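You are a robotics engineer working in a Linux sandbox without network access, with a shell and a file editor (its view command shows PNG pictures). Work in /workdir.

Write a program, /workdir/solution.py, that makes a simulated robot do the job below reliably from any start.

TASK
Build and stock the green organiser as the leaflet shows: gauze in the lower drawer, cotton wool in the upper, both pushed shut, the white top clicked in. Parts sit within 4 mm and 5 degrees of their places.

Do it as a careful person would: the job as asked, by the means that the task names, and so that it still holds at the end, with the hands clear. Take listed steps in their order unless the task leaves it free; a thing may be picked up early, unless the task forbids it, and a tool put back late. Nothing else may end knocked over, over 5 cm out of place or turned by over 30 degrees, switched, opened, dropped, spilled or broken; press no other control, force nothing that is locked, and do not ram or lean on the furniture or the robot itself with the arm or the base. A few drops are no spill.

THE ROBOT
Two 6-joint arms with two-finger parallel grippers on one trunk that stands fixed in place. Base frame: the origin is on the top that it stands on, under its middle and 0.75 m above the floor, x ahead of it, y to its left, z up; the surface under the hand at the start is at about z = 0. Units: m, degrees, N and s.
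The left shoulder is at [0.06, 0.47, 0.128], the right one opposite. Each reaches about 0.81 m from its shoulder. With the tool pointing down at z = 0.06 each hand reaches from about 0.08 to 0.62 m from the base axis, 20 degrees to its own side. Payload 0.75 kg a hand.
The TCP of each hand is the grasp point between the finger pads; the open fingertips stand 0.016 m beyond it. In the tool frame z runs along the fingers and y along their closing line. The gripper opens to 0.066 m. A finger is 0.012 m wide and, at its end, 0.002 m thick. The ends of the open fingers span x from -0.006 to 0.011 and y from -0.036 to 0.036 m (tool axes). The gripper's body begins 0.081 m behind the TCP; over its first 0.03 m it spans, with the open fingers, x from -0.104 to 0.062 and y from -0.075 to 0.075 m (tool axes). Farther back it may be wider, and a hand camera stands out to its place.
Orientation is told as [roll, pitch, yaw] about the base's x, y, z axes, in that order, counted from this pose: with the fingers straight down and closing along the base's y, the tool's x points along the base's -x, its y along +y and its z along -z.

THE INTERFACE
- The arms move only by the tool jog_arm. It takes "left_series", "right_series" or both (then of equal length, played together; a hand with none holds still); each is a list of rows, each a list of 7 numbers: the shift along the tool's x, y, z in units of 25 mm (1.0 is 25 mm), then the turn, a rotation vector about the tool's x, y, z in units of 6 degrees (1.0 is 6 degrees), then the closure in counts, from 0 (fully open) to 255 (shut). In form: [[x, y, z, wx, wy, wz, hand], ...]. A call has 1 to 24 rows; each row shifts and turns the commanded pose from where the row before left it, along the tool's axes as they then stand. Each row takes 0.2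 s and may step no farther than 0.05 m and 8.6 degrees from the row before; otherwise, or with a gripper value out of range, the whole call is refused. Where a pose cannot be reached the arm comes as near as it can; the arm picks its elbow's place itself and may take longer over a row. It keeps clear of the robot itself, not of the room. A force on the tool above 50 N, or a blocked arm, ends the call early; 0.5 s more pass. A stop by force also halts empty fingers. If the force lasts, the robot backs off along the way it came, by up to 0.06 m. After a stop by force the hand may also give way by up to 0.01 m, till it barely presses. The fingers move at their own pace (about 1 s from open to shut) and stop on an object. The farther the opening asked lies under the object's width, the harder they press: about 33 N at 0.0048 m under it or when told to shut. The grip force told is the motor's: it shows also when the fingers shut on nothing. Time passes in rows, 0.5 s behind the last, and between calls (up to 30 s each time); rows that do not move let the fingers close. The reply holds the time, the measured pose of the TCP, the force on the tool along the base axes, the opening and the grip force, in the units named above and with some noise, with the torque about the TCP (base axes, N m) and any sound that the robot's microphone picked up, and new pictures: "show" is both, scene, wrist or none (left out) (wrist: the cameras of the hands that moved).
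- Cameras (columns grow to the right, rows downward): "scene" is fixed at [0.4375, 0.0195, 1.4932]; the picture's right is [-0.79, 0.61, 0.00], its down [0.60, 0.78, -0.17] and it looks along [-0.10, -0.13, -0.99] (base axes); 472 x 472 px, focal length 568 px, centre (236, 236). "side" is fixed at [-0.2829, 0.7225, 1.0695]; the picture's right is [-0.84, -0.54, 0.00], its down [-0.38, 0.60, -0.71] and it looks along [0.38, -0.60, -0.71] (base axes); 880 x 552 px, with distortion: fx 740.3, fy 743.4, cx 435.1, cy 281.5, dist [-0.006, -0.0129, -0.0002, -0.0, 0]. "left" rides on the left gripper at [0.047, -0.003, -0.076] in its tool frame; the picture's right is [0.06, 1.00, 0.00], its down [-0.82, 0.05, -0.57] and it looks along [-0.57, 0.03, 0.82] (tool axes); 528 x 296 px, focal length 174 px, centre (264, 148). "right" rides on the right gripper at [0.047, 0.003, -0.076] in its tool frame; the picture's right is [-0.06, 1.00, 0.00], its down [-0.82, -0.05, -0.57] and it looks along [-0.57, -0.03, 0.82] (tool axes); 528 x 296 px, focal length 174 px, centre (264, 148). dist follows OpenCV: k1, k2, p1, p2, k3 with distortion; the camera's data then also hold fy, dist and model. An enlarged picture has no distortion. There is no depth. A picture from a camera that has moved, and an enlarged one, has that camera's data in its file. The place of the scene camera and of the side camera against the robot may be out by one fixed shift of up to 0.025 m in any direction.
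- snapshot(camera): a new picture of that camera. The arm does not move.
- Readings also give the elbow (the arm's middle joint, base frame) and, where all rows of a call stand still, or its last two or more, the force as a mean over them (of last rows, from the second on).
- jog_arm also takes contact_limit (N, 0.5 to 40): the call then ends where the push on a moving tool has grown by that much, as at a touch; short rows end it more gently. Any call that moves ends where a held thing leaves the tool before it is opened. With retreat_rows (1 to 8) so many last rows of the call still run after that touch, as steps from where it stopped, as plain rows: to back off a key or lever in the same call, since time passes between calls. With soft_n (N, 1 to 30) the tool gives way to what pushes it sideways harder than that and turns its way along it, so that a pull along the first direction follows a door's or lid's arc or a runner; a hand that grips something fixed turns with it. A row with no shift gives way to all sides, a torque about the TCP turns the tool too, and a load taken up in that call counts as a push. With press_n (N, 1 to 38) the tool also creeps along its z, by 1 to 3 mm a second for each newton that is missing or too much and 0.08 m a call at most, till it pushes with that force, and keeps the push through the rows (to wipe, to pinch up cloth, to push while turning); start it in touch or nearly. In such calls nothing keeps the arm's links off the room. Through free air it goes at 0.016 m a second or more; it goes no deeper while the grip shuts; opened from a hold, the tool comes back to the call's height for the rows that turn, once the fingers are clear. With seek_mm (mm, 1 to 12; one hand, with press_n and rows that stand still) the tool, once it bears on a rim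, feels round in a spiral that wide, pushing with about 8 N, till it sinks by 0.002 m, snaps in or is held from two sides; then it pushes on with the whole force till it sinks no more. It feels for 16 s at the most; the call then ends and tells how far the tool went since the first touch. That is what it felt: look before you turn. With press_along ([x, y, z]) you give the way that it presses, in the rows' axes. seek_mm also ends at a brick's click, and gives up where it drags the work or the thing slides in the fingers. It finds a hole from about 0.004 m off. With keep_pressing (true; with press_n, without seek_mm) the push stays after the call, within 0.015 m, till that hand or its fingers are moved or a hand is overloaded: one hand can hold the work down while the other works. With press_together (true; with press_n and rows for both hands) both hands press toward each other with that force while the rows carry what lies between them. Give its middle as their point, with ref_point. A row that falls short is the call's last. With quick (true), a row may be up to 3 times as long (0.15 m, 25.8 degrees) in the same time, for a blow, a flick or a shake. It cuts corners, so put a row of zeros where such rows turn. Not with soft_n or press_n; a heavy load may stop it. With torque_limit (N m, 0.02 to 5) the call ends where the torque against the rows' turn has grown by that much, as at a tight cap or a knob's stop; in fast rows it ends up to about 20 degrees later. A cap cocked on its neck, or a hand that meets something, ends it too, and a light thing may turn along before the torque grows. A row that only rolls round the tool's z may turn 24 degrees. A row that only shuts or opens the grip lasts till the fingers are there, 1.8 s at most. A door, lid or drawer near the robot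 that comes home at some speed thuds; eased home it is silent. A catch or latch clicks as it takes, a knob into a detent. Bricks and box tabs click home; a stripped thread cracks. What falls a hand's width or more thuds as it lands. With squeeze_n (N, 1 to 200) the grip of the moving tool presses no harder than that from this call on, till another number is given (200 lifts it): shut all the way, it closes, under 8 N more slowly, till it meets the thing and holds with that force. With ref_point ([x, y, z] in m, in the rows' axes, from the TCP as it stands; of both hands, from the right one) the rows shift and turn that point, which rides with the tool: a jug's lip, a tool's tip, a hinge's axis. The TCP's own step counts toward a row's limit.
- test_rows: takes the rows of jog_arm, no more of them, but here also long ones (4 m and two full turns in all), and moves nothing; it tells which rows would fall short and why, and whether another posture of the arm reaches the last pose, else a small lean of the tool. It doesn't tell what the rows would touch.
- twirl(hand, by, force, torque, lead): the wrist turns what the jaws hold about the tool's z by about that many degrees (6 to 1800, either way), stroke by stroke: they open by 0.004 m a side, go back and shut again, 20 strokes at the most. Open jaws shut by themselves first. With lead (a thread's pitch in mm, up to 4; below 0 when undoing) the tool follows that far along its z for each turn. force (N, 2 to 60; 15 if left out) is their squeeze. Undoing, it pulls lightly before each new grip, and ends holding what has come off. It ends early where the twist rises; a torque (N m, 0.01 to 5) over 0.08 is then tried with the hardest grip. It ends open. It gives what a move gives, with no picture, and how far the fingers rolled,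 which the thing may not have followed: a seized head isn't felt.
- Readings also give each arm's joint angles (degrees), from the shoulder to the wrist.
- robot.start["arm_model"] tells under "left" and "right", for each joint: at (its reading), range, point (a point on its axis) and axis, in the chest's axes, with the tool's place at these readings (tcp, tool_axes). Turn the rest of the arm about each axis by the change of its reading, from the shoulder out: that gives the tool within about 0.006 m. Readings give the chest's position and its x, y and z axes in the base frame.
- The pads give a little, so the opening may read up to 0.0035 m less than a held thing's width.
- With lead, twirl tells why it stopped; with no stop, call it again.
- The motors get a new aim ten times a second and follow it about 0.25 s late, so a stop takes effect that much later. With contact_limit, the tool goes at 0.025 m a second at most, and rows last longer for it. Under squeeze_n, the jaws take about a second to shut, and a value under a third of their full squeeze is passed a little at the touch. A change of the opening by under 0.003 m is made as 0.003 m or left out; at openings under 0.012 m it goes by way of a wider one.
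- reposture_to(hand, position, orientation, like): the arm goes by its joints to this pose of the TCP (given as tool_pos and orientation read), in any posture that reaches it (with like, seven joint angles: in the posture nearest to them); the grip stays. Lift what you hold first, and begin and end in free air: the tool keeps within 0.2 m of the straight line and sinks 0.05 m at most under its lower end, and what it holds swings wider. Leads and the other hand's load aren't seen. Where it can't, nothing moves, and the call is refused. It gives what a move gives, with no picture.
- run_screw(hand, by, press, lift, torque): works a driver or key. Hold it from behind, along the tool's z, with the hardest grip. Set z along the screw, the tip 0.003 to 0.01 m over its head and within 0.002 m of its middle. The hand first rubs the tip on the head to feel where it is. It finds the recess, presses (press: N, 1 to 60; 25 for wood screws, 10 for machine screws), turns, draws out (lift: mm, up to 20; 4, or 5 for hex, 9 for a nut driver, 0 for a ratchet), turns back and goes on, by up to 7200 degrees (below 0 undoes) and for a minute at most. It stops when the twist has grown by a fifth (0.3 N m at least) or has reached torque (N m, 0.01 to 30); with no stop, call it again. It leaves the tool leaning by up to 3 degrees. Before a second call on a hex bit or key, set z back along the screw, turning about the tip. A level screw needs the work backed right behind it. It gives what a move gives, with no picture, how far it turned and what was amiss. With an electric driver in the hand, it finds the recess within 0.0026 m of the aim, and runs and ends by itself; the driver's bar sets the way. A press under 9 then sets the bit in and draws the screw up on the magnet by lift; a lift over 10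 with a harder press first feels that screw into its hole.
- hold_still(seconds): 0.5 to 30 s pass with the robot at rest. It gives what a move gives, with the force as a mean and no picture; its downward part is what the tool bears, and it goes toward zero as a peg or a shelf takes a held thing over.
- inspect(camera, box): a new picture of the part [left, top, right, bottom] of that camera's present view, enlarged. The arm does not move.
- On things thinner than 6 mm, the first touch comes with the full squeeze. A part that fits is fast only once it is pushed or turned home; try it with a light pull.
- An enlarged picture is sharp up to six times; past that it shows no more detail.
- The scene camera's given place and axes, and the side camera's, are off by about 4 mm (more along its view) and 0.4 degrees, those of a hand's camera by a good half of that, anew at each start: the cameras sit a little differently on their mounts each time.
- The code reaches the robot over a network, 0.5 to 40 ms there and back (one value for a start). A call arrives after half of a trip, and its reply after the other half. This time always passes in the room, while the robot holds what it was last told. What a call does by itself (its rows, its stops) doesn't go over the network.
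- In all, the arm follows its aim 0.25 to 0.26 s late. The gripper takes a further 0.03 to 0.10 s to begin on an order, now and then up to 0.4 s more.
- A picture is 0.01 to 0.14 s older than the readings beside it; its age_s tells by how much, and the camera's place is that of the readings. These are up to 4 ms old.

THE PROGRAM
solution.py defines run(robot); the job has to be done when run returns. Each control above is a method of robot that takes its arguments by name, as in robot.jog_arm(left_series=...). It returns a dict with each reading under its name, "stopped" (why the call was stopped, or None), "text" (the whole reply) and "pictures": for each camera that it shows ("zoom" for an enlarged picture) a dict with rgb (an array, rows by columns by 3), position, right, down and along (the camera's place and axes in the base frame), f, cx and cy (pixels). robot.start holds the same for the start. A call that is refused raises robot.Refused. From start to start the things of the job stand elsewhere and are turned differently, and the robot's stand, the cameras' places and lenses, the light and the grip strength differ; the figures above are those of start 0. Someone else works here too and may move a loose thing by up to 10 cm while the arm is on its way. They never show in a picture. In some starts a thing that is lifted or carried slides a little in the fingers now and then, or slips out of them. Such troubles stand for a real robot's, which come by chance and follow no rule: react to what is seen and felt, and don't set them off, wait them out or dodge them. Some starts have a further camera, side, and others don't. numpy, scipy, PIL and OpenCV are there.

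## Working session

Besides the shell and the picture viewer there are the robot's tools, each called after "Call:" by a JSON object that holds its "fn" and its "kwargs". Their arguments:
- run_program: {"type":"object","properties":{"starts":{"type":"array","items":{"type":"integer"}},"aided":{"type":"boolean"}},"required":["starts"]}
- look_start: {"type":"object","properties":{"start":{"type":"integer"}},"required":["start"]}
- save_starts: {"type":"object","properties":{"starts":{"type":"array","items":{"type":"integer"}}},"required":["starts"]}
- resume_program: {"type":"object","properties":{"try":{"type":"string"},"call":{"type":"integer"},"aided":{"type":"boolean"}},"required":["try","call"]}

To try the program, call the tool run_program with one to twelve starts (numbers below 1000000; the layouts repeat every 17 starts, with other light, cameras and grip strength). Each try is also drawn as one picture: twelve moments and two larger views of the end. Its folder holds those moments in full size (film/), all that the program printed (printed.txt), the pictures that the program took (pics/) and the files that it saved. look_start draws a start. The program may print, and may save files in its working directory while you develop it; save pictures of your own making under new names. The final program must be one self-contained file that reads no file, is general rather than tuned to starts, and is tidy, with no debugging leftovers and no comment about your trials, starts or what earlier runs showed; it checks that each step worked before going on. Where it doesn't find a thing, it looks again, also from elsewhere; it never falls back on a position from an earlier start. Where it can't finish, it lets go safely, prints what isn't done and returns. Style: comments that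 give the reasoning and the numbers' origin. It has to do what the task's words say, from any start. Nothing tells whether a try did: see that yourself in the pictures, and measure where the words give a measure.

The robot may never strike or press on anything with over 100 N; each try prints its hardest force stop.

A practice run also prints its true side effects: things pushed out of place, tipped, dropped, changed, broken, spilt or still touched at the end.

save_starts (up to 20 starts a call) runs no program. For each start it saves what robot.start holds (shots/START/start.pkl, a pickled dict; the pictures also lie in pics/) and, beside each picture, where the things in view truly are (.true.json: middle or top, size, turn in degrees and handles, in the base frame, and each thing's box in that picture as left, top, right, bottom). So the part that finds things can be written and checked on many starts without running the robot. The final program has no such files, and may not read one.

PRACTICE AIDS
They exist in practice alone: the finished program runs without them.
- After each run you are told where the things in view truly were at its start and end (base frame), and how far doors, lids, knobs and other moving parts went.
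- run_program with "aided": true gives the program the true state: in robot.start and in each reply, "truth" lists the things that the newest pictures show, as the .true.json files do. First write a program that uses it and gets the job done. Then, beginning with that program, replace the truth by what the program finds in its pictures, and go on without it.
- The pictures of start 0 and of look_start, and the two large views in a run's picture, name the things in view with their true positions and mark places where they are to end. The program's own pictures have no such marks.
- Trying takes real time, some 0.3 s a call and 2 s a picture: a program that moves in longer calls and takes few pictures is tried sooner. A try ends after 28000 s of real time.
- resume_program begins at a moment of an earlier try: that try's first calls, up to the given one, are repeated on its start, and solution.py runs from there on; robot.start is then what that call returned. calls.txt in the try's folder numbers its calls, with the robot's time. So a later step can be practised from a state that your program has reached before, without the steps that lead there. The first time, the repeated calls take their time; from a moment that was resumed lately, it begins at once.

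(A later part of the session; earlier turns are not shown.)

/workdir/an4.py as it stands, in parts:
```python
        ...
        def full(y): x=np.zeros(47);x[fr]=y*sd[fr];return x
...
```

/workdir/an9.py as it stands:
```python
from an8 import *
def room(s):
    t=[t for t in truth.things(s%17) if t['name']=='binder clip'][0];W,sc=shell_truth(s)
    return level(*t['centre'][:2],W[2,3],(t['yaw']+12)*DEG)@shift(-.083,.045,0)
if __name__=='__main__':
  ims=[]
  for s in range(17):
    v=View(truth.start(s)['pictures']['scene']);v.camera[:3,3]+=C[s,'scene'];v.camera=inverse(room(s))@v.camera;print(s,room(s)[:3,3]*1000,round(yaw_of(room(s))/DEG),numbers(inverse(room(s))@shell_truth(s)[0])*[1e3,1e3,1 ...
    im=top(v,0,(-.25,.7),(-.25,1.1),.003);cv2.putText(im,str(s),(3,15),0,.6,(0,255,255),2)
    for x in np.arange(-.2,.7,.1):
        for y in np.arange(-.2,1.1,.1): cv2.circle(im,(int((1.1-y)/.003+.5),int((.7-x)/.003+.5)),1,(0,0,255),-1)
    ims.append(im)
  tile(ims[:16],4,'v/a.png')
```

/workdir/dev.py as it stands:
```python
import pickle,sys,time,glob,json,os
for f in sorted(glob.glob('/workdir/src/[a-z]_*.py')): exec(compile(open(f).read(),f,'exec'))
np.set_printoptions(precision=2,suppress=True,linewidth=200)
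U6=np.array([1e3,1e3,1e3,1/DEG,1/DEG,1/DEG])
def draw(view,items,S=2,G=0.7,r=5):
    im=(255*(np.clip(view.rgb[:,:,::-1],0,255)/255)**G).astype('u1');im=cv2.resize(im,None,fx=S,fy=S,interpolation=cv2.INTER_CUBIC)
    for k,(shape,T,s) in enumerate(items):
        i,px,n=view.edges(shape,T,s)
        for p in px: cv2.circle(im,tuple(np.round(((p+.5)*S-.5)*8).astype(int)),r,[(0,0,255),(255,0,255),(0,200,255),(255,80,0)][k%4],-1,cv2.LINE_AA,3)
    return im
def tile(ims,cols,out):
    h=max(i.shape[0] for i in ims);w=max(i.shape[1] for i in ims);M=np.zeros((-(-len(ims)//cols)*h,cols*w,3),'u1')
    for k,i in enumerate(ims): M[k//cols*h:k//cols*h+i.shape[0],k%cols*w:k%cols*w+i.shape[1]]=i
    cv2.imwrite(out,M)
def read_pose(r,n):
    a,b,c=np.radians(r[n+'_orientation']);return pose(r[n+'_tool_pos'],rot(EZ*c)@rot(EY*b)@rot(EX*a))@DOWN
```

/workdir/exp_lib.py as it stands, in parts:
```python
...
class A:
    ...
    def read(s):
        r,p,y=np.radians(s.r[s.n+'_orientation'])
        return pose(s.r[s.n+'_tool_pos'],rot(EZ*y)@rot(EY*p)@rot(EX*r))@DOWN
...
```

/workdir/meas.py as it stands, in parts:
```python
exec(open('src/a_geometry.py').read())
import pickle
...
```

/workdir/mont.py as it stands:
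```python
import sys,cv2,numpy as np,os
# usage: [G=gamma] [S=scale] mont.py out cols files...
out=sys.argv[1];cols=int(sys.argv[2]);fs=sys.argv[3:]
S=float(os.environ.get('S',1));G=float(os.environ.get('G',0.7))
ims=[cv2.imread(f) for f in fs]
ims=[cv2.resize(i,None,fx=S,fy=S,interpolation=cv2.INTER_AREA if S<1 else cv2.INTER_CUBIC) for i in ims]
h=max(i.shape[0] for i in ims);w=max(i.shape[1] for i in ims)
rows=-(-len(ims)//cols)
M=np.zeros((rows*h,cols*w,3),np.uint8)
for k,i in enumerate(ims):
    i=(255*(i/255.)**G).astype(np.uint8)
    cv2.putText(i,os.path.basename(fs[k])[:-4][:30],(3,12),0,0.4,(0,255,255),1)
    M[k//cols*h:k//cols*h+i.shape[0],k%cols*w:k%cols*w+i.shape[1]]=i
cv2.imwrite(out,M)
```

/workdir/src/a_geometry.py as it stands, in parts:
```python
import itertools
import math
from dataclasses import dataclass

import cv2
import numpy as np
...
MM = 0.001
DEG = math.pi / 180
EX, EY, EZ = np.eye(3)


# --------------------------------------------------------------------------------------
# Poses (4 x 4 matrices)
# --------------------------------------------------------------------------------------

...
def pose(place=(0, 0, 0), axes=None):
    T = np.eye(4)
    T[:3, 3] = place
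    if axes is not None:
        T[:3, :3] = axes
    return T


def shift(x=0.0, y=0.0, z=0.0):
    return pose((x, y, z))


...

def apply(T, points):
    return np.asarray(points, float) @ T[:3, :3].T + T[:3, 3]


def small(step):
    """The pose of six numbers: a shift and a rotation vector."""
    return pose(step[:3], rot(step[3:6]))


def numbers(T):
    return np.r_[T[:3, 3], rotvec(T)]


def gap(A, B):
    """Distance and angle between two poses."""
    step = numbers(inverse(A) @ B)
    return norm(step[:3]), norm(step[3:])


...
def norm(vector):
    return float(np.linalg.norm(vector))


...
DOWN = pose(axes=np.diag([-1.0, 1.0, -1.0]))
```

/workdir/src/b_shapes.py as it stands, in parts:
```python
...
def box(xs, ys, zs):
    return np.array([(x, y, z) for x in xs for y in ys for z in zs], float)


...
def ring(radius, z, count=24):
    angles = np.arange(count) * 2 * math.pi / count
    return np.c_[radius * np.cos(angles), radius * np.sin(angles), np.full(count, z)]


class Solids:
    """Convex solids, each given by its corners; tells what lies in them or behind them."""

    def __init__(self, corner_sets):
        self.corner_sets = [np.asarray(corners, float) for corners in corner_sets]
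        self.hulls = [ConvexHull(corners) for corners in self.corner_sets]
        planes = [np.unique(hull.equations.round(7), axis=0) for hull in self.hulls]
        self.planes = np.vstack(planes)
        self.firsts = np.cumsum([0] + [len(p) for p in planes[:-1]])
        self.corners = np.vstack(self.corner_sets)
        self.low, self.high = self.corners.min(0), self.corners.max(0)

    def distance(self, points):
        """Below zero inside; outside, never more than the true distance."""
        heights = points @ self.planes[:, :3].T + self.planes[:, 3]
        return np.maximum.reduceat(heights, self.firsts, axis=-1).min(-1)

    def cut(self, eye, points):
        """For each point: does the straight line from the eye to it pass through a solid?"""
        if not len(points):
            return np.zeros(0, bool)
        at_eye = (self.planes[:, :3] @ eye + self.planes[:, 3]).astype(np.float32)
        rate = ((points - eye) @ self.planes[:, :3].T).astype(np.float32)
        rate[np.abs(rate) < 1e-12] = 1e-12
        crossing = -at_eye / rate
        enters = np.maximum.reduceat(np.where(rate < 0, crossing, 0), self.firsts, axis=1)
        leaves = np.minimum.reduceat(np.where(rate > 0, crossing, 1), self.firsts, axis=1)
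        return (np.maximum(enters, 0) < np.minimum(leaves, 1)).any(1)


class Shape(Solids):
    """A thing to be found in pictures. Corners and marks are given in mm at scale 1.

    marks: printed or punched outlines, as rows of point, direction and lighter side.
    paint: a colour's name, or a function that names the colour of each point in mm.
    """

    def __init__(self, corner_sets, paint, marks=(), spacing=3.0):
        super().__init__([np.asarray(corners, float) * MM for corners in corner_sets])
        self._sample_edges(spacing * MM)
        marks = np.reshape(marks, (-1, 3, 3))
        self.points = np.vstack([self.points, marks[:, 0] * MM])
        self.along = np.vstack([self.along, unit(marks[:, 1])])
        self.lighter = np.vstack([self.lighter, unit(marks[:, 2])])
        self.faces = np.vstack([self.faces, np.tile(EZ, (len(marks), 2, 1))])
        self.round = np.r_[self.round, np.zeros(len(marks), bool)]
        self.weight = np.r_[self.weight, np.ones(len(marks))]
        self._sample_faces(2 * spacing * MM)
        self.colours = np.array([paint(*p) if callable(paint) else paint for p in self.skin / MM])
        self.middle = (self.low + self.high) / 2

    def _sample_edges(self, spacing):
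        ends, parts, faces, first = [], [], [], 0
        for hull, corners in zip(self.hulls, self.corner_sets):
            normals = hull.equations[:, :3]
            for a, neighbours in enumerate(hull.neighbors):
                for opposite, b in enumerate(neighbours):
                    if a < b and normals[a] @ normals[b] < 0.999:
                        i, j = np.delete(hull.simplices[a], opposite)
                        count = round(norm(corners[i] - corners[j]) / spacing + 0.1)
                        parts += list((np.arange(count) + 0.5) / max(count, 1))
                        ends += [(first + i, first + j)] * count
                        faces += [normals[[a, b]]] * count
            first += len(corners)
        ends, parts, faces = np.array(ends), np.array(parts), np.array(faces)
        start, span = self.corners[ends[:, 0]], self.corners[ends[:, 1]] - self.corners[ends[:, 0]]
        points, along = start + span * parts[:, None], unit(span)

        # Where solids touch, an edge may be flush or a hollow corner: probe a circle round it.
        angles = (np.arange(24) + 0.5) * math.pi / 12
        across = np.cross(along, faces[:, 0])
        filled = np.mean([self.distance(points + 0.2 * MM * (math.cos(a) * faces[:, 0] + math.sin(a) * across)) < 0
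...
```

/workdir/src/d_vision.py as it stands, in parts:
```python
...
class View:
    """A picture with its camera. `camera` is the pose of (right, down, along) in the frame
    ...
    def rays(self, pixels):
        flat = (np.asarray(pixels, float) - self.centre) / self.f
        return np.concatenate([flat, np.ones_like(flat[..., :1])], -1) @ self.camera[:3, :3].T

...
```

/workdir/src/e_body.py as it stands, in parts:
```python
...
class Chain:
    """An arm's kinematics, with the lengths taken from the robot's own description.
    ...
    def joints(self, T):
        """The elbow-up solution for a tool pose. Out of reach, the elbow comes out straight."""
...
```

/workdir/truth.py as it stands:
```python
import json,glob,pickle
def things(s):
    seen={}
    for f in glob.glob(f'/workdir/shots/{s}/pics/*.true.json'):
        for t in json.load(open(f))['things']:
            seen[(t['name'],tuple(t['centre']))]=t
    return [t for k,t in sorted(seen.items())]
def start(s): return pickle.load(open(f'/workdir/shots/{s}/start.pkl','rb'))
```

```bash
cd /workdir && head -80 all_truth.txt; python3 -c "
import truth
s=truth.start(0)
print(s.keys()); print(s['text'][:3000]); print(s['arm_model']); print({k:(v if k!='rgb' else v.shape) for k,v in s['pictures']['scene'].items()})
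import json
print(json.dumps(json.load(open('shots/0/pics/'+[f for f in __import__('os').listdir('shots/0/pics') if 'scene' in f and 'true' in f][0])))[:3000])
"
```

```text
== 0 L [0.3497, 0.0467, 0.2369] R [0.3857, -0.3729, 0.2793] scene [0.4375 0.0195 1.4932] [-0.1003 -0.131  -0.9863] 568.5 (472, 472, 3) side [-0.2829  0.7225  1.0695] [0.06, 0.47, -0.048] [0.06, -0.47, -0.048] [-0.0001, 0.0, 0.128]
    binder clip [0.243, -0.538, 0.398] [0.031, 0.048, 0.017] -9.0 0 [0.389, 0.406]
    binder clip jaw [0.242, -0.545, 0.406] None None None None
    drawer board [0.316, 0.181, 0.004] [0.237, 0.323, 0.009] -90.0 0 [0.0, 0.009]
    folded cotton wool [0.453, 0.277, 0.021] [0.049, 0.108, 0.025] 165.0 0 [0.009, 0.033]
    gauze pack [0.463, 0.121, 0.019] [0.05, 0.108, 0.02] -155.0 0 [0.009, 0.029]
    green drawer [0.167, 0.086, 0.029] [0.085, 0.164, 0.04] -158.0 0 [0.009, 0.049]
    green drawer [0.243, 0.243, 0.029] [0.085, 0.164, 0.04] -90.0 0 [0.009, 0.049]
    green organiser shell [0.368, -0.09, 0.051] [0.245, 0.155, 0.102] -82.0 0 [0.0, 0.102]
    low long divider [0.268, -0.384, 0.03] [0.148, 0.01, 0.044] -86.0 0 [0.008, 0.053]
    low short divider [0.208, -0.317, 0.029] [0.049, 0.003, 0.041] -86.0 0 [0.008, 0.049]
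    low short divider [0.213, -0.386, 0.029] [0.049, 0.003, 0.041] -86.0 0 [0.008, 0.049]
    makeup brush [0.538, -0.525, 0.407] [0.185, 0.034, 0.034] 1.0 0 [0.39, 0.423]
    organiser top [0.434, -0.492, 0.016] [0.086, 0.148, 0.017] -6.0 6 [0.0, 0.032]
    surgical spirit bottle [0.205, -0.079, 0.056] [0.035, 0.035, 0.112] 8.0 0 [0.0, 0.112]
    tall long divider [0.323, -0.381, 0.042] [0.148, 0.01, 0.067] -86.0 1 [0.008, 0.075]
    tall short divider [0.217, -0.455, 0.039] [0.053, 0.003, 0.061] -86.0 0 [0.008, 0.069]
== 1 L [0.3946, 0.4712, 0.2026] R [0.2851, -0.3056, 0.3475] scene [ 0.0561 -0.0888  1.1421] [ 0.1603  0.0069 -0.987 ] 351.1 (472, 472, 3) side [-0.0638  0.5104  0.9405] [0.06, 0.47, -0.048] [0.06, -0.47, -0.048] [-0.0, -0.0001, 0.1281]
    binder clip [0.277, -0.483, 0.396] [0.03, 0.046, 0.016] -9.0 0 [0.388, 0.404]
    binder clip jaw [0.276, -0.49, 0.404] None None None None
    folded cotton wool [0.446, 0.326, 0.017] [0.049, 0.108, 0.025] 2.0 7 [-0.002, 0.037]
    gauze pack [0.514, 0.144, 0.017] [0.05, 0.107, 0.02] -59.0 0 [0.007, 0.027]
    green drawer [0.2, 0.066, 0.025] [0.085, 0.164, 0.04] 13.0 5 [-0.003, 0.052]
    green drawer [0.268, 0.237, 0.027] [0.085, 0.164, 0.04] -91.0 0 [0.007, 0.047]
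    green organiser shell [0.387, -0.067, 0.049] [0.244, 0.154, 0.102] -89.0 0 [-0.001, 0.1]
    low long divider [0.271, -0.334, 0.029] [0.147, 0.01, 0.044] -90.0 0 [0.007, 0.051]
    low short divider [0.215, -0.264, 0.027] [0.049, 0.003, 0.041] -90.0 0 [0.007, 0.048]
    low short divider [0.216, -0.333, 0.027] [0.049, 0.003, 0.041] -90.0 0 [0.007, 0.048]
    muscle gel tube [0.338, -0.565, 0.443] [0.043, 0.028, 0.11] -179.0 0 [0.389, 0.498]
    organiser top [0.434, -0.397, 0.015] [0.086, 0.147, 0.017] -160.0 0 [0.007, 0.024]
    surgical spirit bottle [0.277, -0.481, 0.055] [0.035, 0.035, 0.112] 156.0 0 [-0.001, 0.11]
    tall long divider [0.326, -0.334, 0.04] [0.147, 0.01, 0.067] -90.0 1 [0.007, 0.074]
    tall short divider [0.216, -0.402, 0.037] [0.053, 0.003, 0.061] -90.0 0 [0.007, 0.068]
    white plastic pouch [0.314, 0.447, 0.005] None None None None
== 2 L [0.3952, 0.4705, 0.203] R [0.3127, -0.2785, 0.337] scene [-0.0772 -0.1155  1.1604] [ 0.3282  0.0586 -0.9428] 421.3 (472, 472, 3) side [-0.5601  1.176   1.1455] [0.06, 0.47, -0.048] [0.06, -0.47, -0.048] [0.0001, 0.0001, 0.1281]
    binder clip [0.33, -0.493, 0.395] [0.03, 0.045, 0.016] -7.0 0 [0.387, 0.403]
    clear tape [0.338, 0.371, 0.007] None None None None
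    folded cotton wool [0.43, 0.263, 0.02] [0.049, 0.109, 0.025] 44.0 0 [0.007, 0.032]
    gauze pack [0.522, 0.142, 0.018] [0.05, 0.108, 0.02] 58.0 0 [0.007, 0.028]
    glue stick [0.314, -0.576, 0.434] [0.024, 0.023, 0.093] -177.0 0 [0.388, 0.481]
    green drawer [0.194, -0.029, 0.018] [0.085, 0.165, 0.04] 69.0 0 [-0.002, 0.038]
    green drawer [0.239, 0.235, 0.027] [0.085, 0.165, 0.04] 58.0 0 [0.007, 0.047]
    green organiser shell [0.427, -0.088, 0.049] [0.245, 0.155, 0.102] -81.0 0 [-0.002, 0.1]
    low long divider [0.363, -0.388, 0.028] [0.148, 0.01, 0.045] -75.0 0 [0.006, 0.051]
    low short divider [0.291, -0.334, 0.027] [0.049, 0.003, 0.041] -75.0 0 [0.006, 0.047]
    low short divider [0.309, -0.401, 0.027] [0.049, 0.003, 0.041] -75.0 0 [0.006, 0.047]
    organiser top [0.072, -0.267, 0.006] [0.086, 0.148, 0.017] -15.0 0 [-0.002, 0.015]
    surgical spirit bottle [0.526, -0.538, 0.015] [0.035, 0.035, 0.112] 17.0 90 [-0.005, 0.035]
    tall long divider [0.416, -0.374, 0.04] [0.148, 0.01, 0.067] -75.0 2 [0.006, 0.073]
    tall short divider [0.326, -0.468, 0.037] [0.053, 0.003, 0.061] -75.0 2 [0.006, 0.067]
    white plastic pouch [0.336, 0.438, 0.004] None None None None
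== 3 L [0.3451, 0.0692, 0.2393] R [0.3595, -0.2859, 0.2421] scene [ 0.0818 -0.2544  1.1297] [ 0.1903  0.0839 -0.9781] 473.9 (472, 472, 3) side [-0.1544  0.6219  0.6805] [0.06, 0.47, -0.048] [0.06, -0.47, -0.048] [0.0, -0.0002, 0.128]
    binder clip [0.311, -0.477, 0.396] [0.031, 0.047, 0.016] -8.0 0 [0.388, 0.405]
    binder clip jaw [0.31, -0.483, 0.404] None None None None
    divider board [0.368, -0.351, 0.011] [0.242, 0.319, 0.024] -91.0 0 [-0.001, 0.022]
    drawer board [0.375, 0.241, 0.003] [0.254, 0.33, 0.009] -87.0 0 [-0.001, 0.008]
    folded cotton wool [0.498, 0.308, 0.022] [0.055, 0.12, 0.027] 82.0 0 [0.008, 0.035]
    gauze pack [0.501, 0.169, 0.02] [0.056, 0.119, 0.023] 59.0 0 [0.008, 0.031]
    green drawer [0.206, -0.068, 0.021] [0.095, 0.183, 0.044] 9.0 0 [-0.001, 0.043]
    green drawer [0.261, 0.222, 0.03] [0.095, 0.183, 0.044] 91.0 0 [0.008, 0.052]
    green organiser shell [0.419, -0.051, 0.055] [0.272, 0.172, 0.113] -88.0 0 [-0.001, 0.112]
    low long divider [0.301, -0.35, 0.033] [0.164, 0.011, 0.049] -91.0 0 [0.008, 0.057]
    low short divider [0.24, -0.348, 0.031] [0.054, 0.003, 0.045] -91.0 0 [0.008, 0.053]
    low short divider [0.24, -0.272, 0.031] [0.054, 0.003, 0.045] -91.0 0 [0.008, 0.053]
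    organiser top [0.482, -0.418, 0.017] [0.096, 0.164, 0.019] 154.0 0 [0.008, 0.027]
    surgical spirit bottle [0.362, -0.242, 0.07] [0.039, 0.039, 0.125] 6.0 0 [0.008, 0.133]
    tall long divider [0.364, -0.351, 0.045] [0.164, 0.011, 0.074] -90.0 1 [0.008, 0.082]
    tall short divider [0.239, -0.425, 0.042] [0.059, 0.003, 0.068] -91.0 0 [0.008, 0.076]
== 4 L [0.35, 0.042, 0.236] R [0.309, -0.2823, 0.3084] scene [0.0271 0.1889 1.0399] [ 0.262  -0.2853 -0.9219] 366.3 (472, 472, 3) side [-0.3348  0.831   0.8558] [0.06, 0.47, -0.048] [0.06, -0.47, -0.048] [-0.0, -0.0002, 0.128]
    binder clip [0.275, -0.498, 0.396] [0.031, 0.047, 0.016] -10.0 0 [0.388, 0.405]
    binder clip jaw [0.273, -0.505, 0.404] None None None None
    divider board [0.331, -0.351, 0.009] [0.219, 0.288, 0.021] -86.0 0 [-0.001, 0.02]
    drawer board [0.385, 0.218, 0.003] [0.218, 0.317, 0.009] -93.0 0 [-0.001, 0.008]
    folded cotton wool [0.338, 0.153, 0.02] [0.049, 0.109, 0.025] 163.0 0 [0.008, 0.033]
    gauze pack [0.494, 0.292, 0.018] [0.05, 0.108, 0.02] 74.0 0 [0.008, 0.029]
    green drawer [0.134, 0.017, 0.019] [0.086, 0.165, 0.04] -22.0 0 [-0.001, 0.039]
    green drawer [0.316, 0.279, 0.028] [0.086, 0.165, 0.04] -93.0 0 [0.008, 0.048]
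    green organiser shell [0.36, -0.057, 0.05] [0.246, 0.155, 0.102] -86.0 0 [-0.001, 0.101]
    low long divider [0.271, -0.355, 0.029] [0.148, 0.01, 0.045] -86.0 0 [0.007, 0.052]
    low short divider [0.21, -0.288, 0.028] [0.049, 0.003, 0.041] -86.0 0 [0.007, 0.048]
dict_keys(['stopped', 'text', 'time', 'left_tool_pos', 'left_orientation', 'left_ft_force', 'left_ft_torque', 'left_gripper_width', 'left_grip_force', 'left_joint angles', 'left_elbow', 'right_tool_pos', 'right_orientation', 'right_ft_force', 'right_ft_torque', 'right_gripper_width', 'right_grip_force', 'right_joint angles', 'right_elbow', 'chest position', 'chest axes', 'pictures', 'arm_model'])
time: 0.0
left_tool_pos: [0.3497, 0.0467, 0.2369]
left_orientation: [0.9, 0.5, -0.2]
left_ft_force: [2.1, -2.1, 1.8]
left_ft_torque: [0.08, 0.03, 0.0]
left_gripper_width: 0.0659
left_grip_force: 0.1
left_joint angles: [55.6, 41.5, 0.0, 24.2, 0.0, 115.3, 55.3]
left_elbow: [0.1971, 0.269, 0.3131]
right_tool_pos: [0.3857, -0.3729, 0.2793]
right_orientation: [-0.4, 0.8, 0.1]
right_ft_force: [0.2, 0.0, 0.6]
right_ft_torque: [0.0, 0.01, 0.0]
right_gripper_width: 0.0659
right_grip_force: 0.1
right_joint angles: [16.6, -2.4, 0.0, 83.0, -0.1, 100.3, 16.5]
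right_elbow: [0.105, -0.4572, 0.4302]
chest position: [-0.0001, 0.0, 0.128]
chest axes: [[1.0, 0.0004, 0.0], [-0.0004, 1.0, 0.0], [0.0, 0.0, 1.0]]
{'left': {'at': [55.62, 41.53, 0.0, 24.17, -0.01, 115.33, 55.34], 'range': [[-175.0, 175.0], [-104.0, 70.0], [0.0, 0.0], [2.0, 178.0], [-175.0, 175.0], [-105.0, 126.0], [-175.0, 175.0]], 'point': [[0.06, 0.47, -0.048], [0.06, 0.47, 0.0], [0.06, 0.47, 0.0], [0.1975, 0.2691, 0.1851], [0.3004, 0.1186, 0.2675], [0.3519, 0.0434, 0.3086], [0.3508, 0.045, 0.2039]], 'axis': [[0.0, 0.0, -1.0], [0.8253, 0.5646, 0.0], [0.0, 0.0, 0.0], [0.8253, 0.5646, 0.0], [-0.5146, 0.7522, -0.4115], [0.8253, 0.5647, 0.0001], [0.0101, -0.0149, 0.9998]], 'slides': [False, False, False, False, False, False, False], 'tcp': [0.3499, 0.0464, 0.1089], 'tool_axes': [[-0.9999, 0.004, 0.0093], [0.0041, 0.9999, 0.0149], [-0.0093, 0.0149, -0.9998]]}, 'right': {'at': [16.64, -2.44, 0.0, 83.04, -0.12, 100.31, 16.45], 'range': [[-175.0, 175.0], [-104.0, 70.0], [0.0, 0.0], [2.0, 178.0], [-175.0, 175.0], [-105.0, 126.0], [-175.0, 175.0]], 'point': [[0.06, -0.47, -0.048], [0.06, -0.47, 0.0], [0.06, -0.47, 0.0], [0.1048, -0.4566, 0.3023], [0.2938, -0.4001, 0.3349], [0.3884, -0.3718, 0.3513], [0.3868, -0.3725, 0.2465]], 'axis': [[0.0, 0.0, 1.0], [-0.2864, 0.9581, 0.0], [0.0, 0.0, 0.0], [-0.2864, 0.9581, 0.0], [0.9453, 0.2826, 0.1632], [-0.2861, 0.9582, -0.002], [-0.0148, -0.0065, -0.9999]], 'slides': [False, False, False, False, False, False, False], 'tcp': [0.3855, -0.3731, 0.1515], 'tool_axes': [[-0.9999, -0.0021, 0.014], [-0.0022, 1.0, -0.0065], [-0.014, -0.0065, -0.9999]]}}
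{'position': array([0.4375, 0.0195, 1.4932]), 'right': array([-0.7939,  0.608 ,  0.    ]), 'down': array([ 0.5997,  0.783 , -0.165 ]), 'along': array([-0.1003, -0.131 , -0.9863]), 'f': 568.5, 'cx': 236.0, 'cy': 236.0, 'age_s': 0.06, 'rgb': (472, 472, 3)}
{"time_s": 0.0, "things": [{"name": "green organiser shell", "centre": [0.368, -0.09, 0.051], "size": [0.245, 0.155, 0.102], "yaw": -82.0, "tilt": 0, "foot_top_z": [0.0, 0.102], "box": [173, 221, 288, 322]}, {"name": "tall long divider", "centre": [0.323, -0.381, 0.042], "size": [0.148, 0.01, 0.067], "yaw": -86.0, "tilt": 1, "foot_top_z": [0.008, 0.075], "box": [158, 151, 197, 199]}, {"name": "low long divider", "centre": [0.268, -0.384, 0.03], "size": [0.148, 0.01, 0.044], "yaw": -86.0, "tilt": 0, "foot_top_z": [0.008, 0.053], "box": [175, 141, 212, 186]}, {"name": "tall short divider", "centre": [0.217, -0.455, 0.039], "size": [0.053, 0.003, 0.061], "yaw": -86.0, "tilt": 0, "foot_top_z": [0.008, 0.069], "box": [186, 120, 200, 141]}, {"name": "low short divider", "centre": [0.208, -0.317, 0.029], "size": [0.049, 0.003, 0.041], "yaw": -86.0, "tilt": 0, "foot_top_z": [0.008, 0.049], "box": [220, 161, 233, 178]}, {"name": "low short divider", "centre": [0.213, -0.386, 0.029], "size": [0.049, 0.003, 0.041], "yaw": -86.0, "tilt": 0, "foot_top_z": [0.008, 0.049], "box": [204, 142, 217, 159]}, {"name": "surgical spirit bottle", "centre": [0.205, -0.079, 0.056], "size": [0.035, 0.035, 0.112], "yaw": 8.0, "tilt": 0, "foot_top_z": [0.0, 0.112], "box": [276, 230, 291, 248]}, {"name": "green drawer", "centre": [0.243, 0.243, 0.029], "size": [0.085, 0.164, 0.04], "yaw": -90.0, "tilt": 0, "foot_top_z": [0.009, 0.049], "box": [314, 319, 375, 383]}, {"name": "green drawer", "centre": [0.167, 0.086, 0.029], "size": [0.085, 0.164, 0.04],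 "yaw": -158.0, "tilt": 0, "foot_top_z": [0.009, 0.049], "box": [298, 251, 367, 310]}, {"name": "gauze pack", "centre": [0.463, 0.121, 0.019], "size": [0.05, 0.108, 0.02], "yaw": -155.0, "tilt": 0, "foot_top_z": [0.009, 0.029], "box": [228, 347, 274, 382]}, {"name": "folded cotton wool", "centre": [0.453, 0.277, 0.021], "size": [0.049, 0.108, 0.025], "yaw": 165.0, "tilt": 0, "foot_top_z": [0.009, 0.033], "box": [276, 388, 309, 437]}, {"name": "organiser top", "centre": [0.434, -0.492, 0.016], "size": [0.086, 0.148, 0.017], "yaw": -6.0, "tilt": 6, "foot_top_z": [0.0, 0.032], "box": [94, 146, 146, 201]}, {"name": "binder clip", "centre": [0.243, -0.538, 0.398], "size": [0.031, 0.048, 0.017], "yaw": -9.0, "tilt": 0, "foot_top_z": [0.389, 0.406], "box": [135, 40, 154, 60]}, {"name": "binder clip jaw", "centre": [0.242, -0.545, 0.406], "moves": "turns", "axis": [-0.99, 0.16, 0.0], "pivot": [0.242, -0.544, 0.406], "now": -0.0, "shut_open": [0.0, 40.0], "box": [134, 36, 150, 49]}, {"name": "drawer board", "centre": [0.316, 0.181, 0.004], "size": [0.237, 0.323, 0.009], "yaw": -90.0, "tilt": 0, "foot_top_z": [0.0, 0.009], "box": [243, 288, 375, 414]}, {"name": "makeup brush", "centre": [0.538, -0.525, 0.407], "size": [0.185, 0.034, 0.034], "yaw": 1.0, "tilt": 0, "foot_top_z": [0.39, 0.423], "box": [0, 108, 69, 173]}]}
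```

View /workdir/start0/pics/000_side.png

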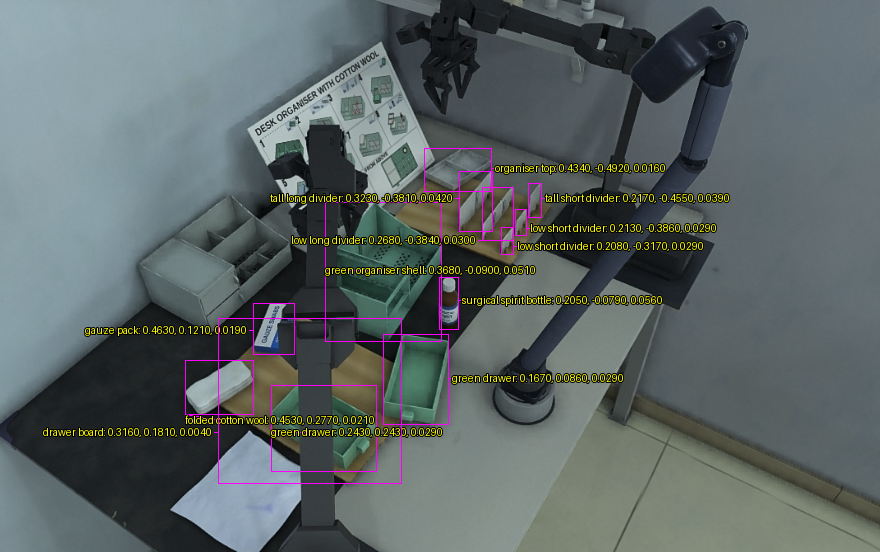

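```bash
cd /workdir && cat > t.py <<'E'
from dev import *
import truth
p=truth.start(0)['pictures']['side'];v=View(p)
for n,px in dict(foot=(525,400),j=(530,370),knee=(700,165),top=(730,40),head=(680,55),headfront=(640,75)).items():
    r=v.rays(px);e=v.camera[:3,3];print(n,(e-r*e[1]/r[1])*1000)
L=pickle.load(open('runs/008_start1/log.pkl','rb'))
for l in L:
    if l['kind']=='look': print(l['name'],[(p['rgb'].shape[:2],round(p['f']),round(p['cx']),round(p['cy'])) for p in l['pics']])
E
python3 t.py; ls runs/009_start1 | head -20; sed -n 1,60p an6.py
```

```text
foot [-6.55  0.   22.92]
j [ -7.66   0.   106.71]
knee [-169.9     0.    581.79]
top [-162.07    0.    727.06]
head [-118.77    0.    698.91]
headfront [-82.68   0.   665.39]
d0 [((296, 528), 174, 264, 148), ((296, 528), 349, 264, 296)]
d1 [((296, 528), 174, 264, 148), ((296, 528), 349, 264, 296)]
t0 [((296, 528), 174, 264, 148), ((296, 528), 349, 264, 296)]
d2 [((296, 528), 174, 264, 148), ((296, 528), 349, 264, 296)]
s0 [((296, 528), 174, 264, 148), ((296, 528), 349, 264, 296)]
s1 [((296, 528), 174, 264, 148), ((296, 528), 349, 264, 296)]
s2 [((296, 528), 174, 264, 148), ((296, 528), 349, 264, 296)]
s3 [((296, 528), 174, 264, 148), ((296, 528), 349, 264, 296)]
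g0 [((548, 880), 2020, 679, 560)]
closed [((296, 528), 174, 264, 148), ((296, 528), 349, 264, 296)]
scene_s [((472, 472), 1609, 250, 454)]
scene_sl [((472, 472), 2437, 423, 576)]
scene_sr [((472, 472), 2402, 144, 558)]
scene_w [((472, 472), 2437, 923, 340)]
scene_d [((472, 472), 2210, -249, 283)]
side_s [((548, 880), 1907, 644, 252)]
side_sl [((548, 880), 2743, 834, 114)]
side_sr [((548, 880), 2936, 682, 331)]
side_w [((548, 880), 2367, 852, -410)]
side_d [((548, 880), 2910, 198, 522)]
scene_t [((472, 472), 2474, -454, 613)]
scene_shelf [((472, 472), 623, 53, 395)]
side_shelf [((548, 880), 1248, 360, 572)]
w0 [((296, 528), 174, 264, 148), ((296, 528), 349, 264, 296)]
w1 [((296, 528), 174, 264, 148), ((296, 528), 349, 264, 296)]
s4 [((296, 528), 174, 264, 148), ((296, 528), 349, 264, 296)]
s5 [((296, 528), 174, 264, 148), ((296, 528), 349, 264, 296)]
s6 [((296, 528), 174, 264, 148), ((296, 528), 349, 264, 296)]
s7 [((296, 528), 174, 264, 148), ((296, 528), 349, 264, 296)]
s8 [((296, 528), 174, 264, 148), ((296, 528), 349, 264, 296)]
s9 [((296, 528), 174, 264, 148), ((296, 528), 349, 264, 296)]
arm [((552, 880), 613, 435, 282)]
arm2 [((472, 472), 351, 236, 236)]
g1 [((472, 472), 1429, 431, 277)]
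g2 [((472, 472), 2368, 425, 347)]
g3 [((472, 472), 1429, 431, 277)]
g4 [((472, 472), 2368, 425, 347)]
c00_0.png
c01_0.png
c02_0.png
c03_0.png
c04_0.png
c05_0.png
c06_0.png
c07_0.png
c08_0.png
c09_0.png
c10_0.png
c11_0.png
c12_0.png
c13_0.png
c14_0.png
c15_0.png
c16_0.png
c17_0.png
c18_0.png
c19_0.png
from pm import *
LOG={l['name']:l for l in pickle.load(open('runs/008_start1/log.pkl','rb')) if l['kind']=='look'}
W=level(.387,-.067,-.0015,-89*DEG)
COR={}
for c in('scene','side'):
    n=c+'_s';V=views(LOG[n])+views(LOG[n+'l'])+views(LOG[n+'r']);f=locate(V,SHELL,W,1.016,60);COR[c]=W@inverse(f.pose);print(c,f.match,numbers(inverse(V[0].camera)@COR[c]@V[0].camera)*[1e3,1e3,1e3,57,57,57])
def vw(n):
    v=View(LOG[n]['pics'][0]);v.camera=COR[LOG[n]['cam']]@v.camera;return v
def tri(*obs):
    A=np.zeros((3,3));b=np.zeros(3)
    for v,p in obs:
        d=unit(v.rays(p));M=np.eye(3)-np.outer(d,d);A+=M;b+=M@v.camera[:3,3]
    X=np.linalg.solve(A,b);return X*1000,[round(norm(v.pixels(X)-p),1) for v,p in obs]
a,b=vw('scene_shelf'),vw('side_shelf')
if __name__=='__main__':
    print('shelf corner',tri((a,(337,385)),(b,(613,107))));print('leaf TR',tri((a,(299,69)),(b,(132,92))));print('leaf BR',tri((a,(254,231)),(b,(270,330))))
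    print('shelf far',a.at_height((321,17),.388)*1000,'back',b.at_height((678,22),.388)*1000,'front2',b.at_height((140,2),.388)*1000)
    print('leaf TL',a.at_height((25,75),.262)*1000,'BL',a.at_height((33,235),0)*1000)
    print('wall foot',b.at_height((220,232),0)*1000,b.at_height((480,312),0)*1000,'back wall',a.at_height((300,130),0)*1000)
    for z in(.36,.365,.37,.375): print(z,b.at_height((613,128),z)*1000)
    print({k:(l['cam'],l['r'] and l['r']['right_joint angles']) for k,l in LOG.items() if l['cam'] in('scene','side') or 'arm' in k})
```

```bash
cd /workdir && G=0.6 S=1.3 python3 mont.py v/a.png 2 runs/009_start1/f00_0.png runs/009_start1/g120_0.png runs/009_start1/g180_0.png runs/009_start1/g240_0.png
```

```text
(no output)
```

View /workdir/v/a.png

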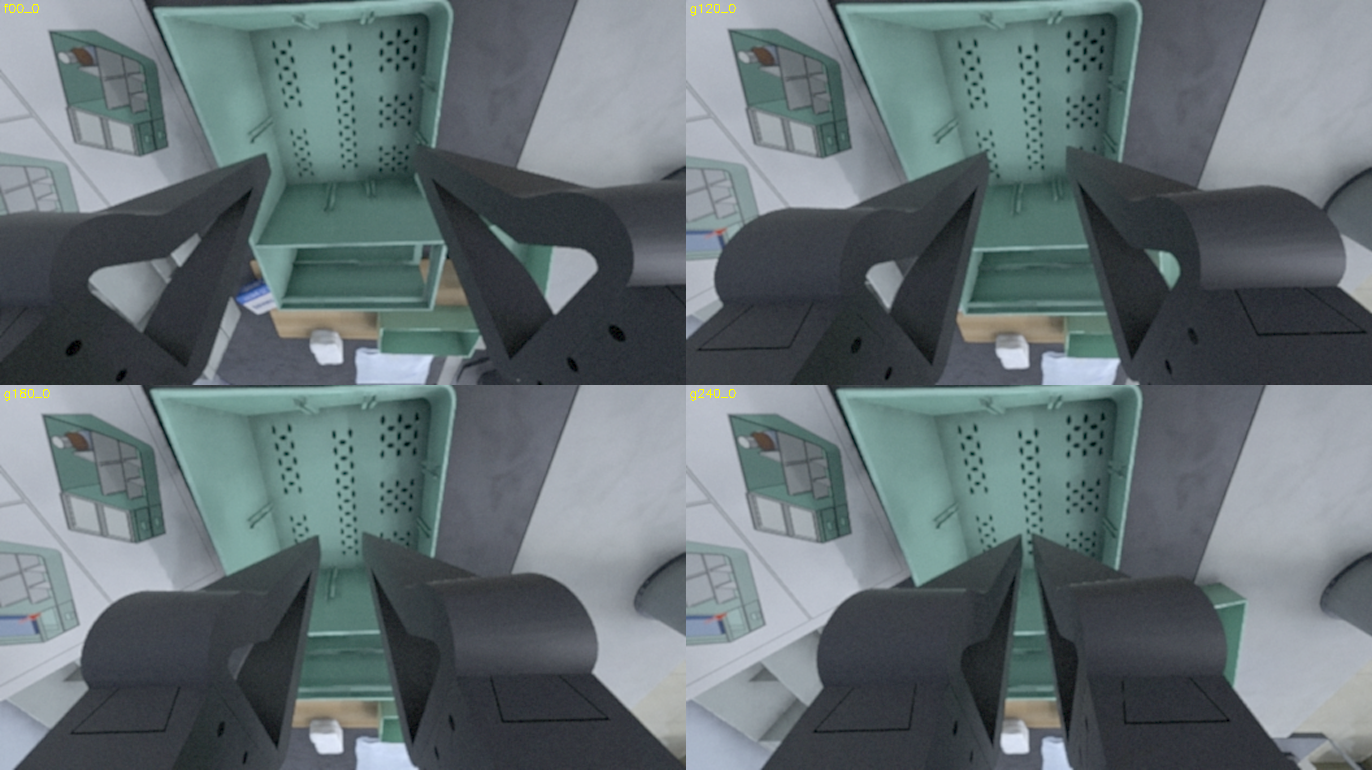

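```bash
cd /workdir && grep -l "knuckle\|-42" an*.py; cat an11.py | head -50; cat an13.py | head -30; cat an5.py | head -50
```

```text
an10.py
from pm import *
LOG={l['name']:l for l in pickle.load(open('runs/009_start18/log.pkl','rb')) if l['kind']=='look'}
names=['c03','c08','c20','f00','g060','g120','g180','g220']
Ms=[inverse(read_pose(l['r'],'right'))@given_camera(l['pics'][0]) for l in LOG.values()]
M=Ms[0]@small(np.mean([numbers(inverse(Ms[0])@m) for m in Ms],0));print(M*[1,1,1,1000])
M=M@small(np.array([-2.97,1.54,-4.53,-.36,-.03,.12])/U6);print(M*[1,1,1,1000])
V=[];Wd=[]
for k,n in enumerate(names):
    l=LOG[n];V.append(View(l['pics'][0],shift(0,k*1.,0)@M));Wd.append(l['r']['right_gripper_width']*500)
def finger(p):
    return [np.vstack([box((-6,p['x1']),(p['y0'],p['t0']),(p['z0'],)),[(p['x2'],p['yi'],-40),(p['x3'],p['t1'],-40),(-22,p['yj'],-40),(-22,20,-40)]]),
            np.array([(x,y,z) for x,z in((p['xa'],-40),(p['xb'],-48),(p['xc'],-55),(p['xd'],-60),(p['xe'],-65),(10,-40),(10,-65)) for y in(p['yi']+.01,p['t2'])])]
def build(p):
    return [(c+(0,w,0))*(1,s,1)+(0,1000*k,0) for k,w in enumerate(Wd) for s in(-1,1) for c in finger(p)],[]
P=dict(x1=6,y0=0,t0=2.2,z0=16,x2=25,x3=25.1,yi=2.2,yj=2.2,t1=20,xa=26,xb=31,xc=33.5,xd=33,xe=29,t2=21)
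data=[[V,np.eye(4),1.]]
sh=Shape(build(P)[0],'x',[],1.5)
if len(sys.argv)>1:
    P,sh=fitparams(build,P,data,fixed=('x1','z0'),rounds=6,prior=3,spacing=1.5,cov=doubt(3,1e-5));print(numbers(data[0][1])*U6)
tile([draw(V[i],[(sh,data[0][1],1)],1.7,.5,9) for i in(1,4,5,7)],2,'v/a.png')
from an9 import *
def build(p):
    leaf=[(x+d,y,z) for y in(p['ly0'],p['ly1']) for x,z in((p['lx0'],0),(p['lx1'],p['lz'])) for d in(0,3)]
    return [leaf,box((0,p['sx']),(p['sy'],0),(p['sz0'],390)),box((p['mx0'],p['mx1']),(p['my0'],p['my1']),(-.5,0)),box((p['gx0'],p['gx1']),(p['gy0'],p['gy1']),(0.1,p['gz']))],[]
P=dict(ly0=-34,ly1=386,lx0=365,lx1=510,lz=265,sx=500,sy=-165,sz0=370,mx0=55,mx1=610,my0=210,my1=1015,gx0=440,gx1=592,gy0=590,gy1=678,gz=100)
sh=Shape(build(P)[0],'x',[],8);data=[]
for s in list(range(1,17)):
    st=truth.start(s);V=[]
    for c in('scene','side'):
        v=View(st['pictures'][c]);v.camera[:3,3]+=C[s,c]
        f=fit_edges([v],sh,room(s),1,doubt(8,.6,about=(.2,.37,0)),6);data.append([[v],f.pose,1.])
P,sh=fitparams(build,P,data,rounds=5,prior=10,spacing=8,cov=doubt(8,.6,about=(.2,.37,0)))
tile([draw(data[i][0][0],[(sh,data[i][1],1)],1.6 if i%2==0 else 1.1,.7,8) for i in(0,1,16,17)],2,'v/a.png')
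from an6 import vw
b=vw('side_shelf');b.camera=inverse(data[0][1])@b.camera
for px in((572,165),(285,85)):
    r=b.rays(px);print((b.camera[:3,3]+r*(-.165-b.camera[1,3])/r[1])*1000)
exec(open('an3.py').read().split("for run,s in")[0])
for run,s in(('runs/009_start18',18),('runs/009_start1',1)):
    st=truth.start(s);k=Kin(st['arm_model']['right']);F=pickle.load(open(run+'/fits.pkl','rb'))
    if s==18: print({a:b for a,b in st.items() if a not in('pictures','text')})
    prev=np.radians(st['right_joint angles'])[JOINTS];E=[];D=[];Gs=[]
    for f in F:
        q=k.ik(f['tool'],np.radians(f['q'])[JOINTS]);c=k.ik(f['cmd'],q)
        if s==18: print(f['name'],'moved',(q-prev)/DEG,'cmd-q',(c-q)/DEG,grav(k,q)[1:5],f['F'])
        E.append((c-q)/DEG);D.append((q-prev)/DEG);Gs.append(grav(k,q));prev=q
    E,D,Gs=[np.array(a)[1:27] for a in(E,D,Gs)]
    for j in range(6):
        for sg in(1,-1):
            m=D[:,j]*sg>1;A=np.c_[np.ones(m.sum()),Gs[m,j]];x=np.linalg.lstsq(A,E[m,j],rcond=1e-3)[0];print(j,sg,x,(A@x-E[m,j]).std().round(3),E[m,j].mean().round(2))
```

```bash
cd /workdir && python3 - <<'E'
import re
s=open('src/a_geometry.py').read()
s=s.replace("import itertools\nimport math\nfrom dataclasses import dataclass\n","import itertools\nimport math\nfrom dataclasses import dataclass\nfrom functools import cached_property, lru_cache\n")
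s=s.replace('''def apply(T, points):
    return np.asarray(points, float) @ T[:3, :3].T + T[:3, 3]
''','''def apply(T, points):
    return np.asarray(points, float) @ T[:3, :3].T + T[:3, 3]


def apply_each(poses, points):
    return points @ np.swapaxes(poses[:, :3, :3], 1, 2) + poses[:, None, :3, 3]


def scaled(T, scale):
    return pose(T[:3, 3] * scale, T[:3, :3])
''')
s=s.replace('''def gap(A, B):''','''def adjoint(T):
    """Carries six such numbers from the frame T to the frame in which T is given."""
    axes = T[:3, :3]
    return np.block([[axes, np.cross(T[:3, 3], axes.T).T], [np.zeros((3, 3)), axes]])


def gap(A, B):''')
s=s.replace('''EX, EY, EZ = np.eye(3)
''','''EX, EY, EZ = np.eye(3)


class Setback(Exception):
    """A step did not go as planned; the message tells what was seen."""
''')
open('src/a_geometry.py','w').write(s)

s=open('src/b_shapes.py').read()
s=s.replace('''        self.low, self.high = self.corners.min(0), self.corners.max(0)

''','''        self.low, self.high = self.corners.min(0), self.corners.max(0)
        self.middle = (self.low + self.high) / 2
        self.bounds = box(*zip(self.low, self.high))

    @cached_property
    def wire(self):
        """Points along the solids' edges, closer together on small solids."""
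        points = [self.corners]
        for corners, hull in zip(self.corner_sets, self.hulls):
            for a, b, i, j in creases(hull):
                length = norm(corners[i] - corners[j])
                points.append(np.linspace(corners[i], corners[j], 2 + int(length / (3 * MM + 0.02 * length)))[1:-1])
        return np.vstack(points)

    def near(self, low, high, berth=0.0):
        """Which of the boxes, given by their lowest and highest corners, reach into the bounds?"""
        return ((high > self.low - berth) & (low < self.high + berth)).all(-1)

''')
s=s.replace('''class Solids:''','''def creases(hull):
    """The hull's edges, as the two faces that meet there and the two corners."""
    normals = hull.equations[:, :3]
    for a, neighbours in enumerate(hull.neighbors):
        for opposite, b in enumerate(neighbours):
            if a < b and normals[a] @ normals[b] < 0.999:
                yield (a, b, *np.delete(hull.simplices[a], opposite))


class Solids:''')
old=s[s.index('    def cut(self, eye, points):'):s.index('class Shape')]
new='''    def cut(self, eye, points, berth=0.0):
        """For each point: does the straight line from the eye to it pass through a solid?"""
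        hit = self.near(np.minimum(points, eye), np.maximum(points, eye), berth)
        if hit.any():
            at_eye = (self.planes[:, :3] @ eye + self.planes[:, 3] - berth).astype(np.float32)
            rate = ((points[hit] - eye) @ self.planes[:, :3].T).astype(np.float32)
            rate[np.abs(rate) < 1e-12] = 1e-12
            crossing = -at_eye / rate
            enters = np.maximum.reduceat(np.where(rate < 0, crossing, 0), self.firsts, axis=1)
            leaves = np.minimum.reduceat(np.where(rate > 0, crossing, 1), self.firsts, axis=1)
            hit[hit] = (np.maximum(enters, 0) < np.minimum(leaves, 1)).any(1)
        return hit

    def gaps(self, other, poses, enough):
        """Distances to other solids at each of their poses in this frame, up to `enough`."""
        gaps = np.full(len(poses), enough)
        bounds = apply_each(poses, other.bounds)
        close = np.flatnonzero(self.near(bounds.min(1), bounds.max(1), enough))
        if len(close):
            for a, b, relative in ((self, other, poses[close]), (other, self, np.linalg.inv(poses[close]))):
                points = apply_each(relative, b.wire)
                which, index = np.nonzero(a.near(points, points, enough))
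                if len(which):
                    np.minimum.at(gaps, close[which], a.distance(points[which, index]))
        return gaps


def solids_mm(*corner_sets):
    return Solids([np.asarray(corners, float) * MM for corners in corner_sets])


'''
s=s.replace(old,new)
s=s.replace("        self.middle = (self.low + self.high) / 2\n\n    def _sample_edges","\n    def _sample_edges")
old=s[s.index("            normals = hull.equations[:, :3]\n            for a, neighbours"):s.index("            first += len(corners)")]
s=s.replace(old,'''            for a, b, i, j in creases(hull):
                count = round(norm(corners[i] - corners[j]) / spacing + 0.1)
                parts += list((np.arange(count) + 0.5) / max(count, 1))
                ends += [(first + i, first + j)] * count
                faces += [hull.equations[[a, b], :3]] * count
''')
open('src/b_shapes.py','w').write(s)
E
cat >> src/e_body.py <<'E'


# The links as solids (mm, in the frames that Chain.frames gives), measured from enlarged pictures.
UPPER_ARM = solids_mm(box((-20, 20), (-52, 52), (-20, 60)), box((-10, 10), (-20, 20), (60, 280)),
                      box((-15, 72), (-48, 48), (280, 320)))
FOREARM = solids_mm(box((-18, 18), (-55, 55), (-15, 50)), box((-12, 12), (-22, 22), (50, 200)),
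                    np.vstack([ring(47, 200, 8), ring(47, 255, 8)]), np.vstack([ring(35, 255, 8), ring(35, 320, 8)]))
OUTRIGGER = solids_mm(box((-118, -62), (-27, 27), (-145, -95)), box((-62, -42), (-27, 27), (-140, -118)))
PALM = solids_mm(box((-38, 20), (-76, 76), (-108, -78)), box((20, 62), (-14, 14), (-104, -72)),
                 box((-42, 20), (-25, 25), (-135, -108)), box((-30, 30), (-25, 25), (-215, -135)))
PEDESTAL = solids_mm(np.vstack([ring(105, -140, 8), ring(105, -50, 8)]), np.vstack([ring(65, -50, 8), ring(65, 25, 8)]))
MAST = solids_mm(np.vstack([ring(58, -10, 12), ring(58, 60, 12), ring(45, 125, 12) - (8, 0, 0)]),
                 np.vstack([ring(35, 125, 8) - (14, 0, 0), ring(35, 580, 8) - (170, 0, 0)]))
TIP = 16 * MM            # the fingertips stand this far beyond the TCP


@lru_cache(maxsize=None)
def fingers(opening_mm):
    blade = np.vstack([box((-6, 6), (0, 2.4), (TIP / MM,)), box((-22, 22), (0, 24), (-40,))])
    root = np.array([(x, y, z) for x, z in ((22, -40), (33, -56), (33, -62), (25, -85), (-38, -85), (-22, -40)) for y in (0, 24)])
    return solids_mm(*[(part + (0, opening_mm / 2, 0)) * (1, side, 1) for part in (blade, root) for side in (-1, 1)])


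# Postures that are used, in degrees: a little inside the joints' ranges, and away from the straight
# elbow and the straight wrist, where a small step of the tool takes a large one of the joints.
LOWEST, HIGHEST = np.array([[-170, -95, 32, -168, 14, -168], [170, 67, 165, 168, 123, 168]]) * DEG
EASE = np.array([20, 12, 35, 40, 30, 25]) * DEG


def strain(q):
    """0 for easy postures, rising toward the ends of the ranges, infinite beyond them."""
    room = np.minimum(q - LOWEST, HIGHEST - q) / EASE
    return np.where(room.min(-1) < 0, np.inf, (np.clip(1 - room, 0, 1) ** 2).sum(-1))


def sweep(a, b):
    """About how far the parts of the arm travel between two postures (m)."""
    return np.linalg.norm((np.asarray(a) - b) * (0.55, 0.55, 0.4, 0.22, 0.22, 0.12), axis=-1)
E
python3 -c "
from dev import *
print(len(SHELL.wire),len(SHELL.planes),len(fingers(20).wire),len(PALM.wire),len(FOREARM.wire),len(DRAWER.wire))
t=time.time();P=np.array([shift(.04,0,.06+.002*i)@DOWN for i in range(20)]);print(SHELL.gaps(fingers(20),P,.02)*1000,SHELL.gaps(PALM,P,.05)*1000,time.time()-t)
"
```

```text
3110 214 496 620 876 822
[20. 20. 20. 20. 20. 20. 20. 20. 20. 20. 20. 20. 20. 20. 20. 20. 20. 20. 20. 20.] [21.75 21.75 21.75 22.19 23.24 24.28 25.25 25.25 25.25 50.   50.   50.   50.   50.   50.   50.   50.   50.   50.   50.  ] 0.012768745422363281
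```

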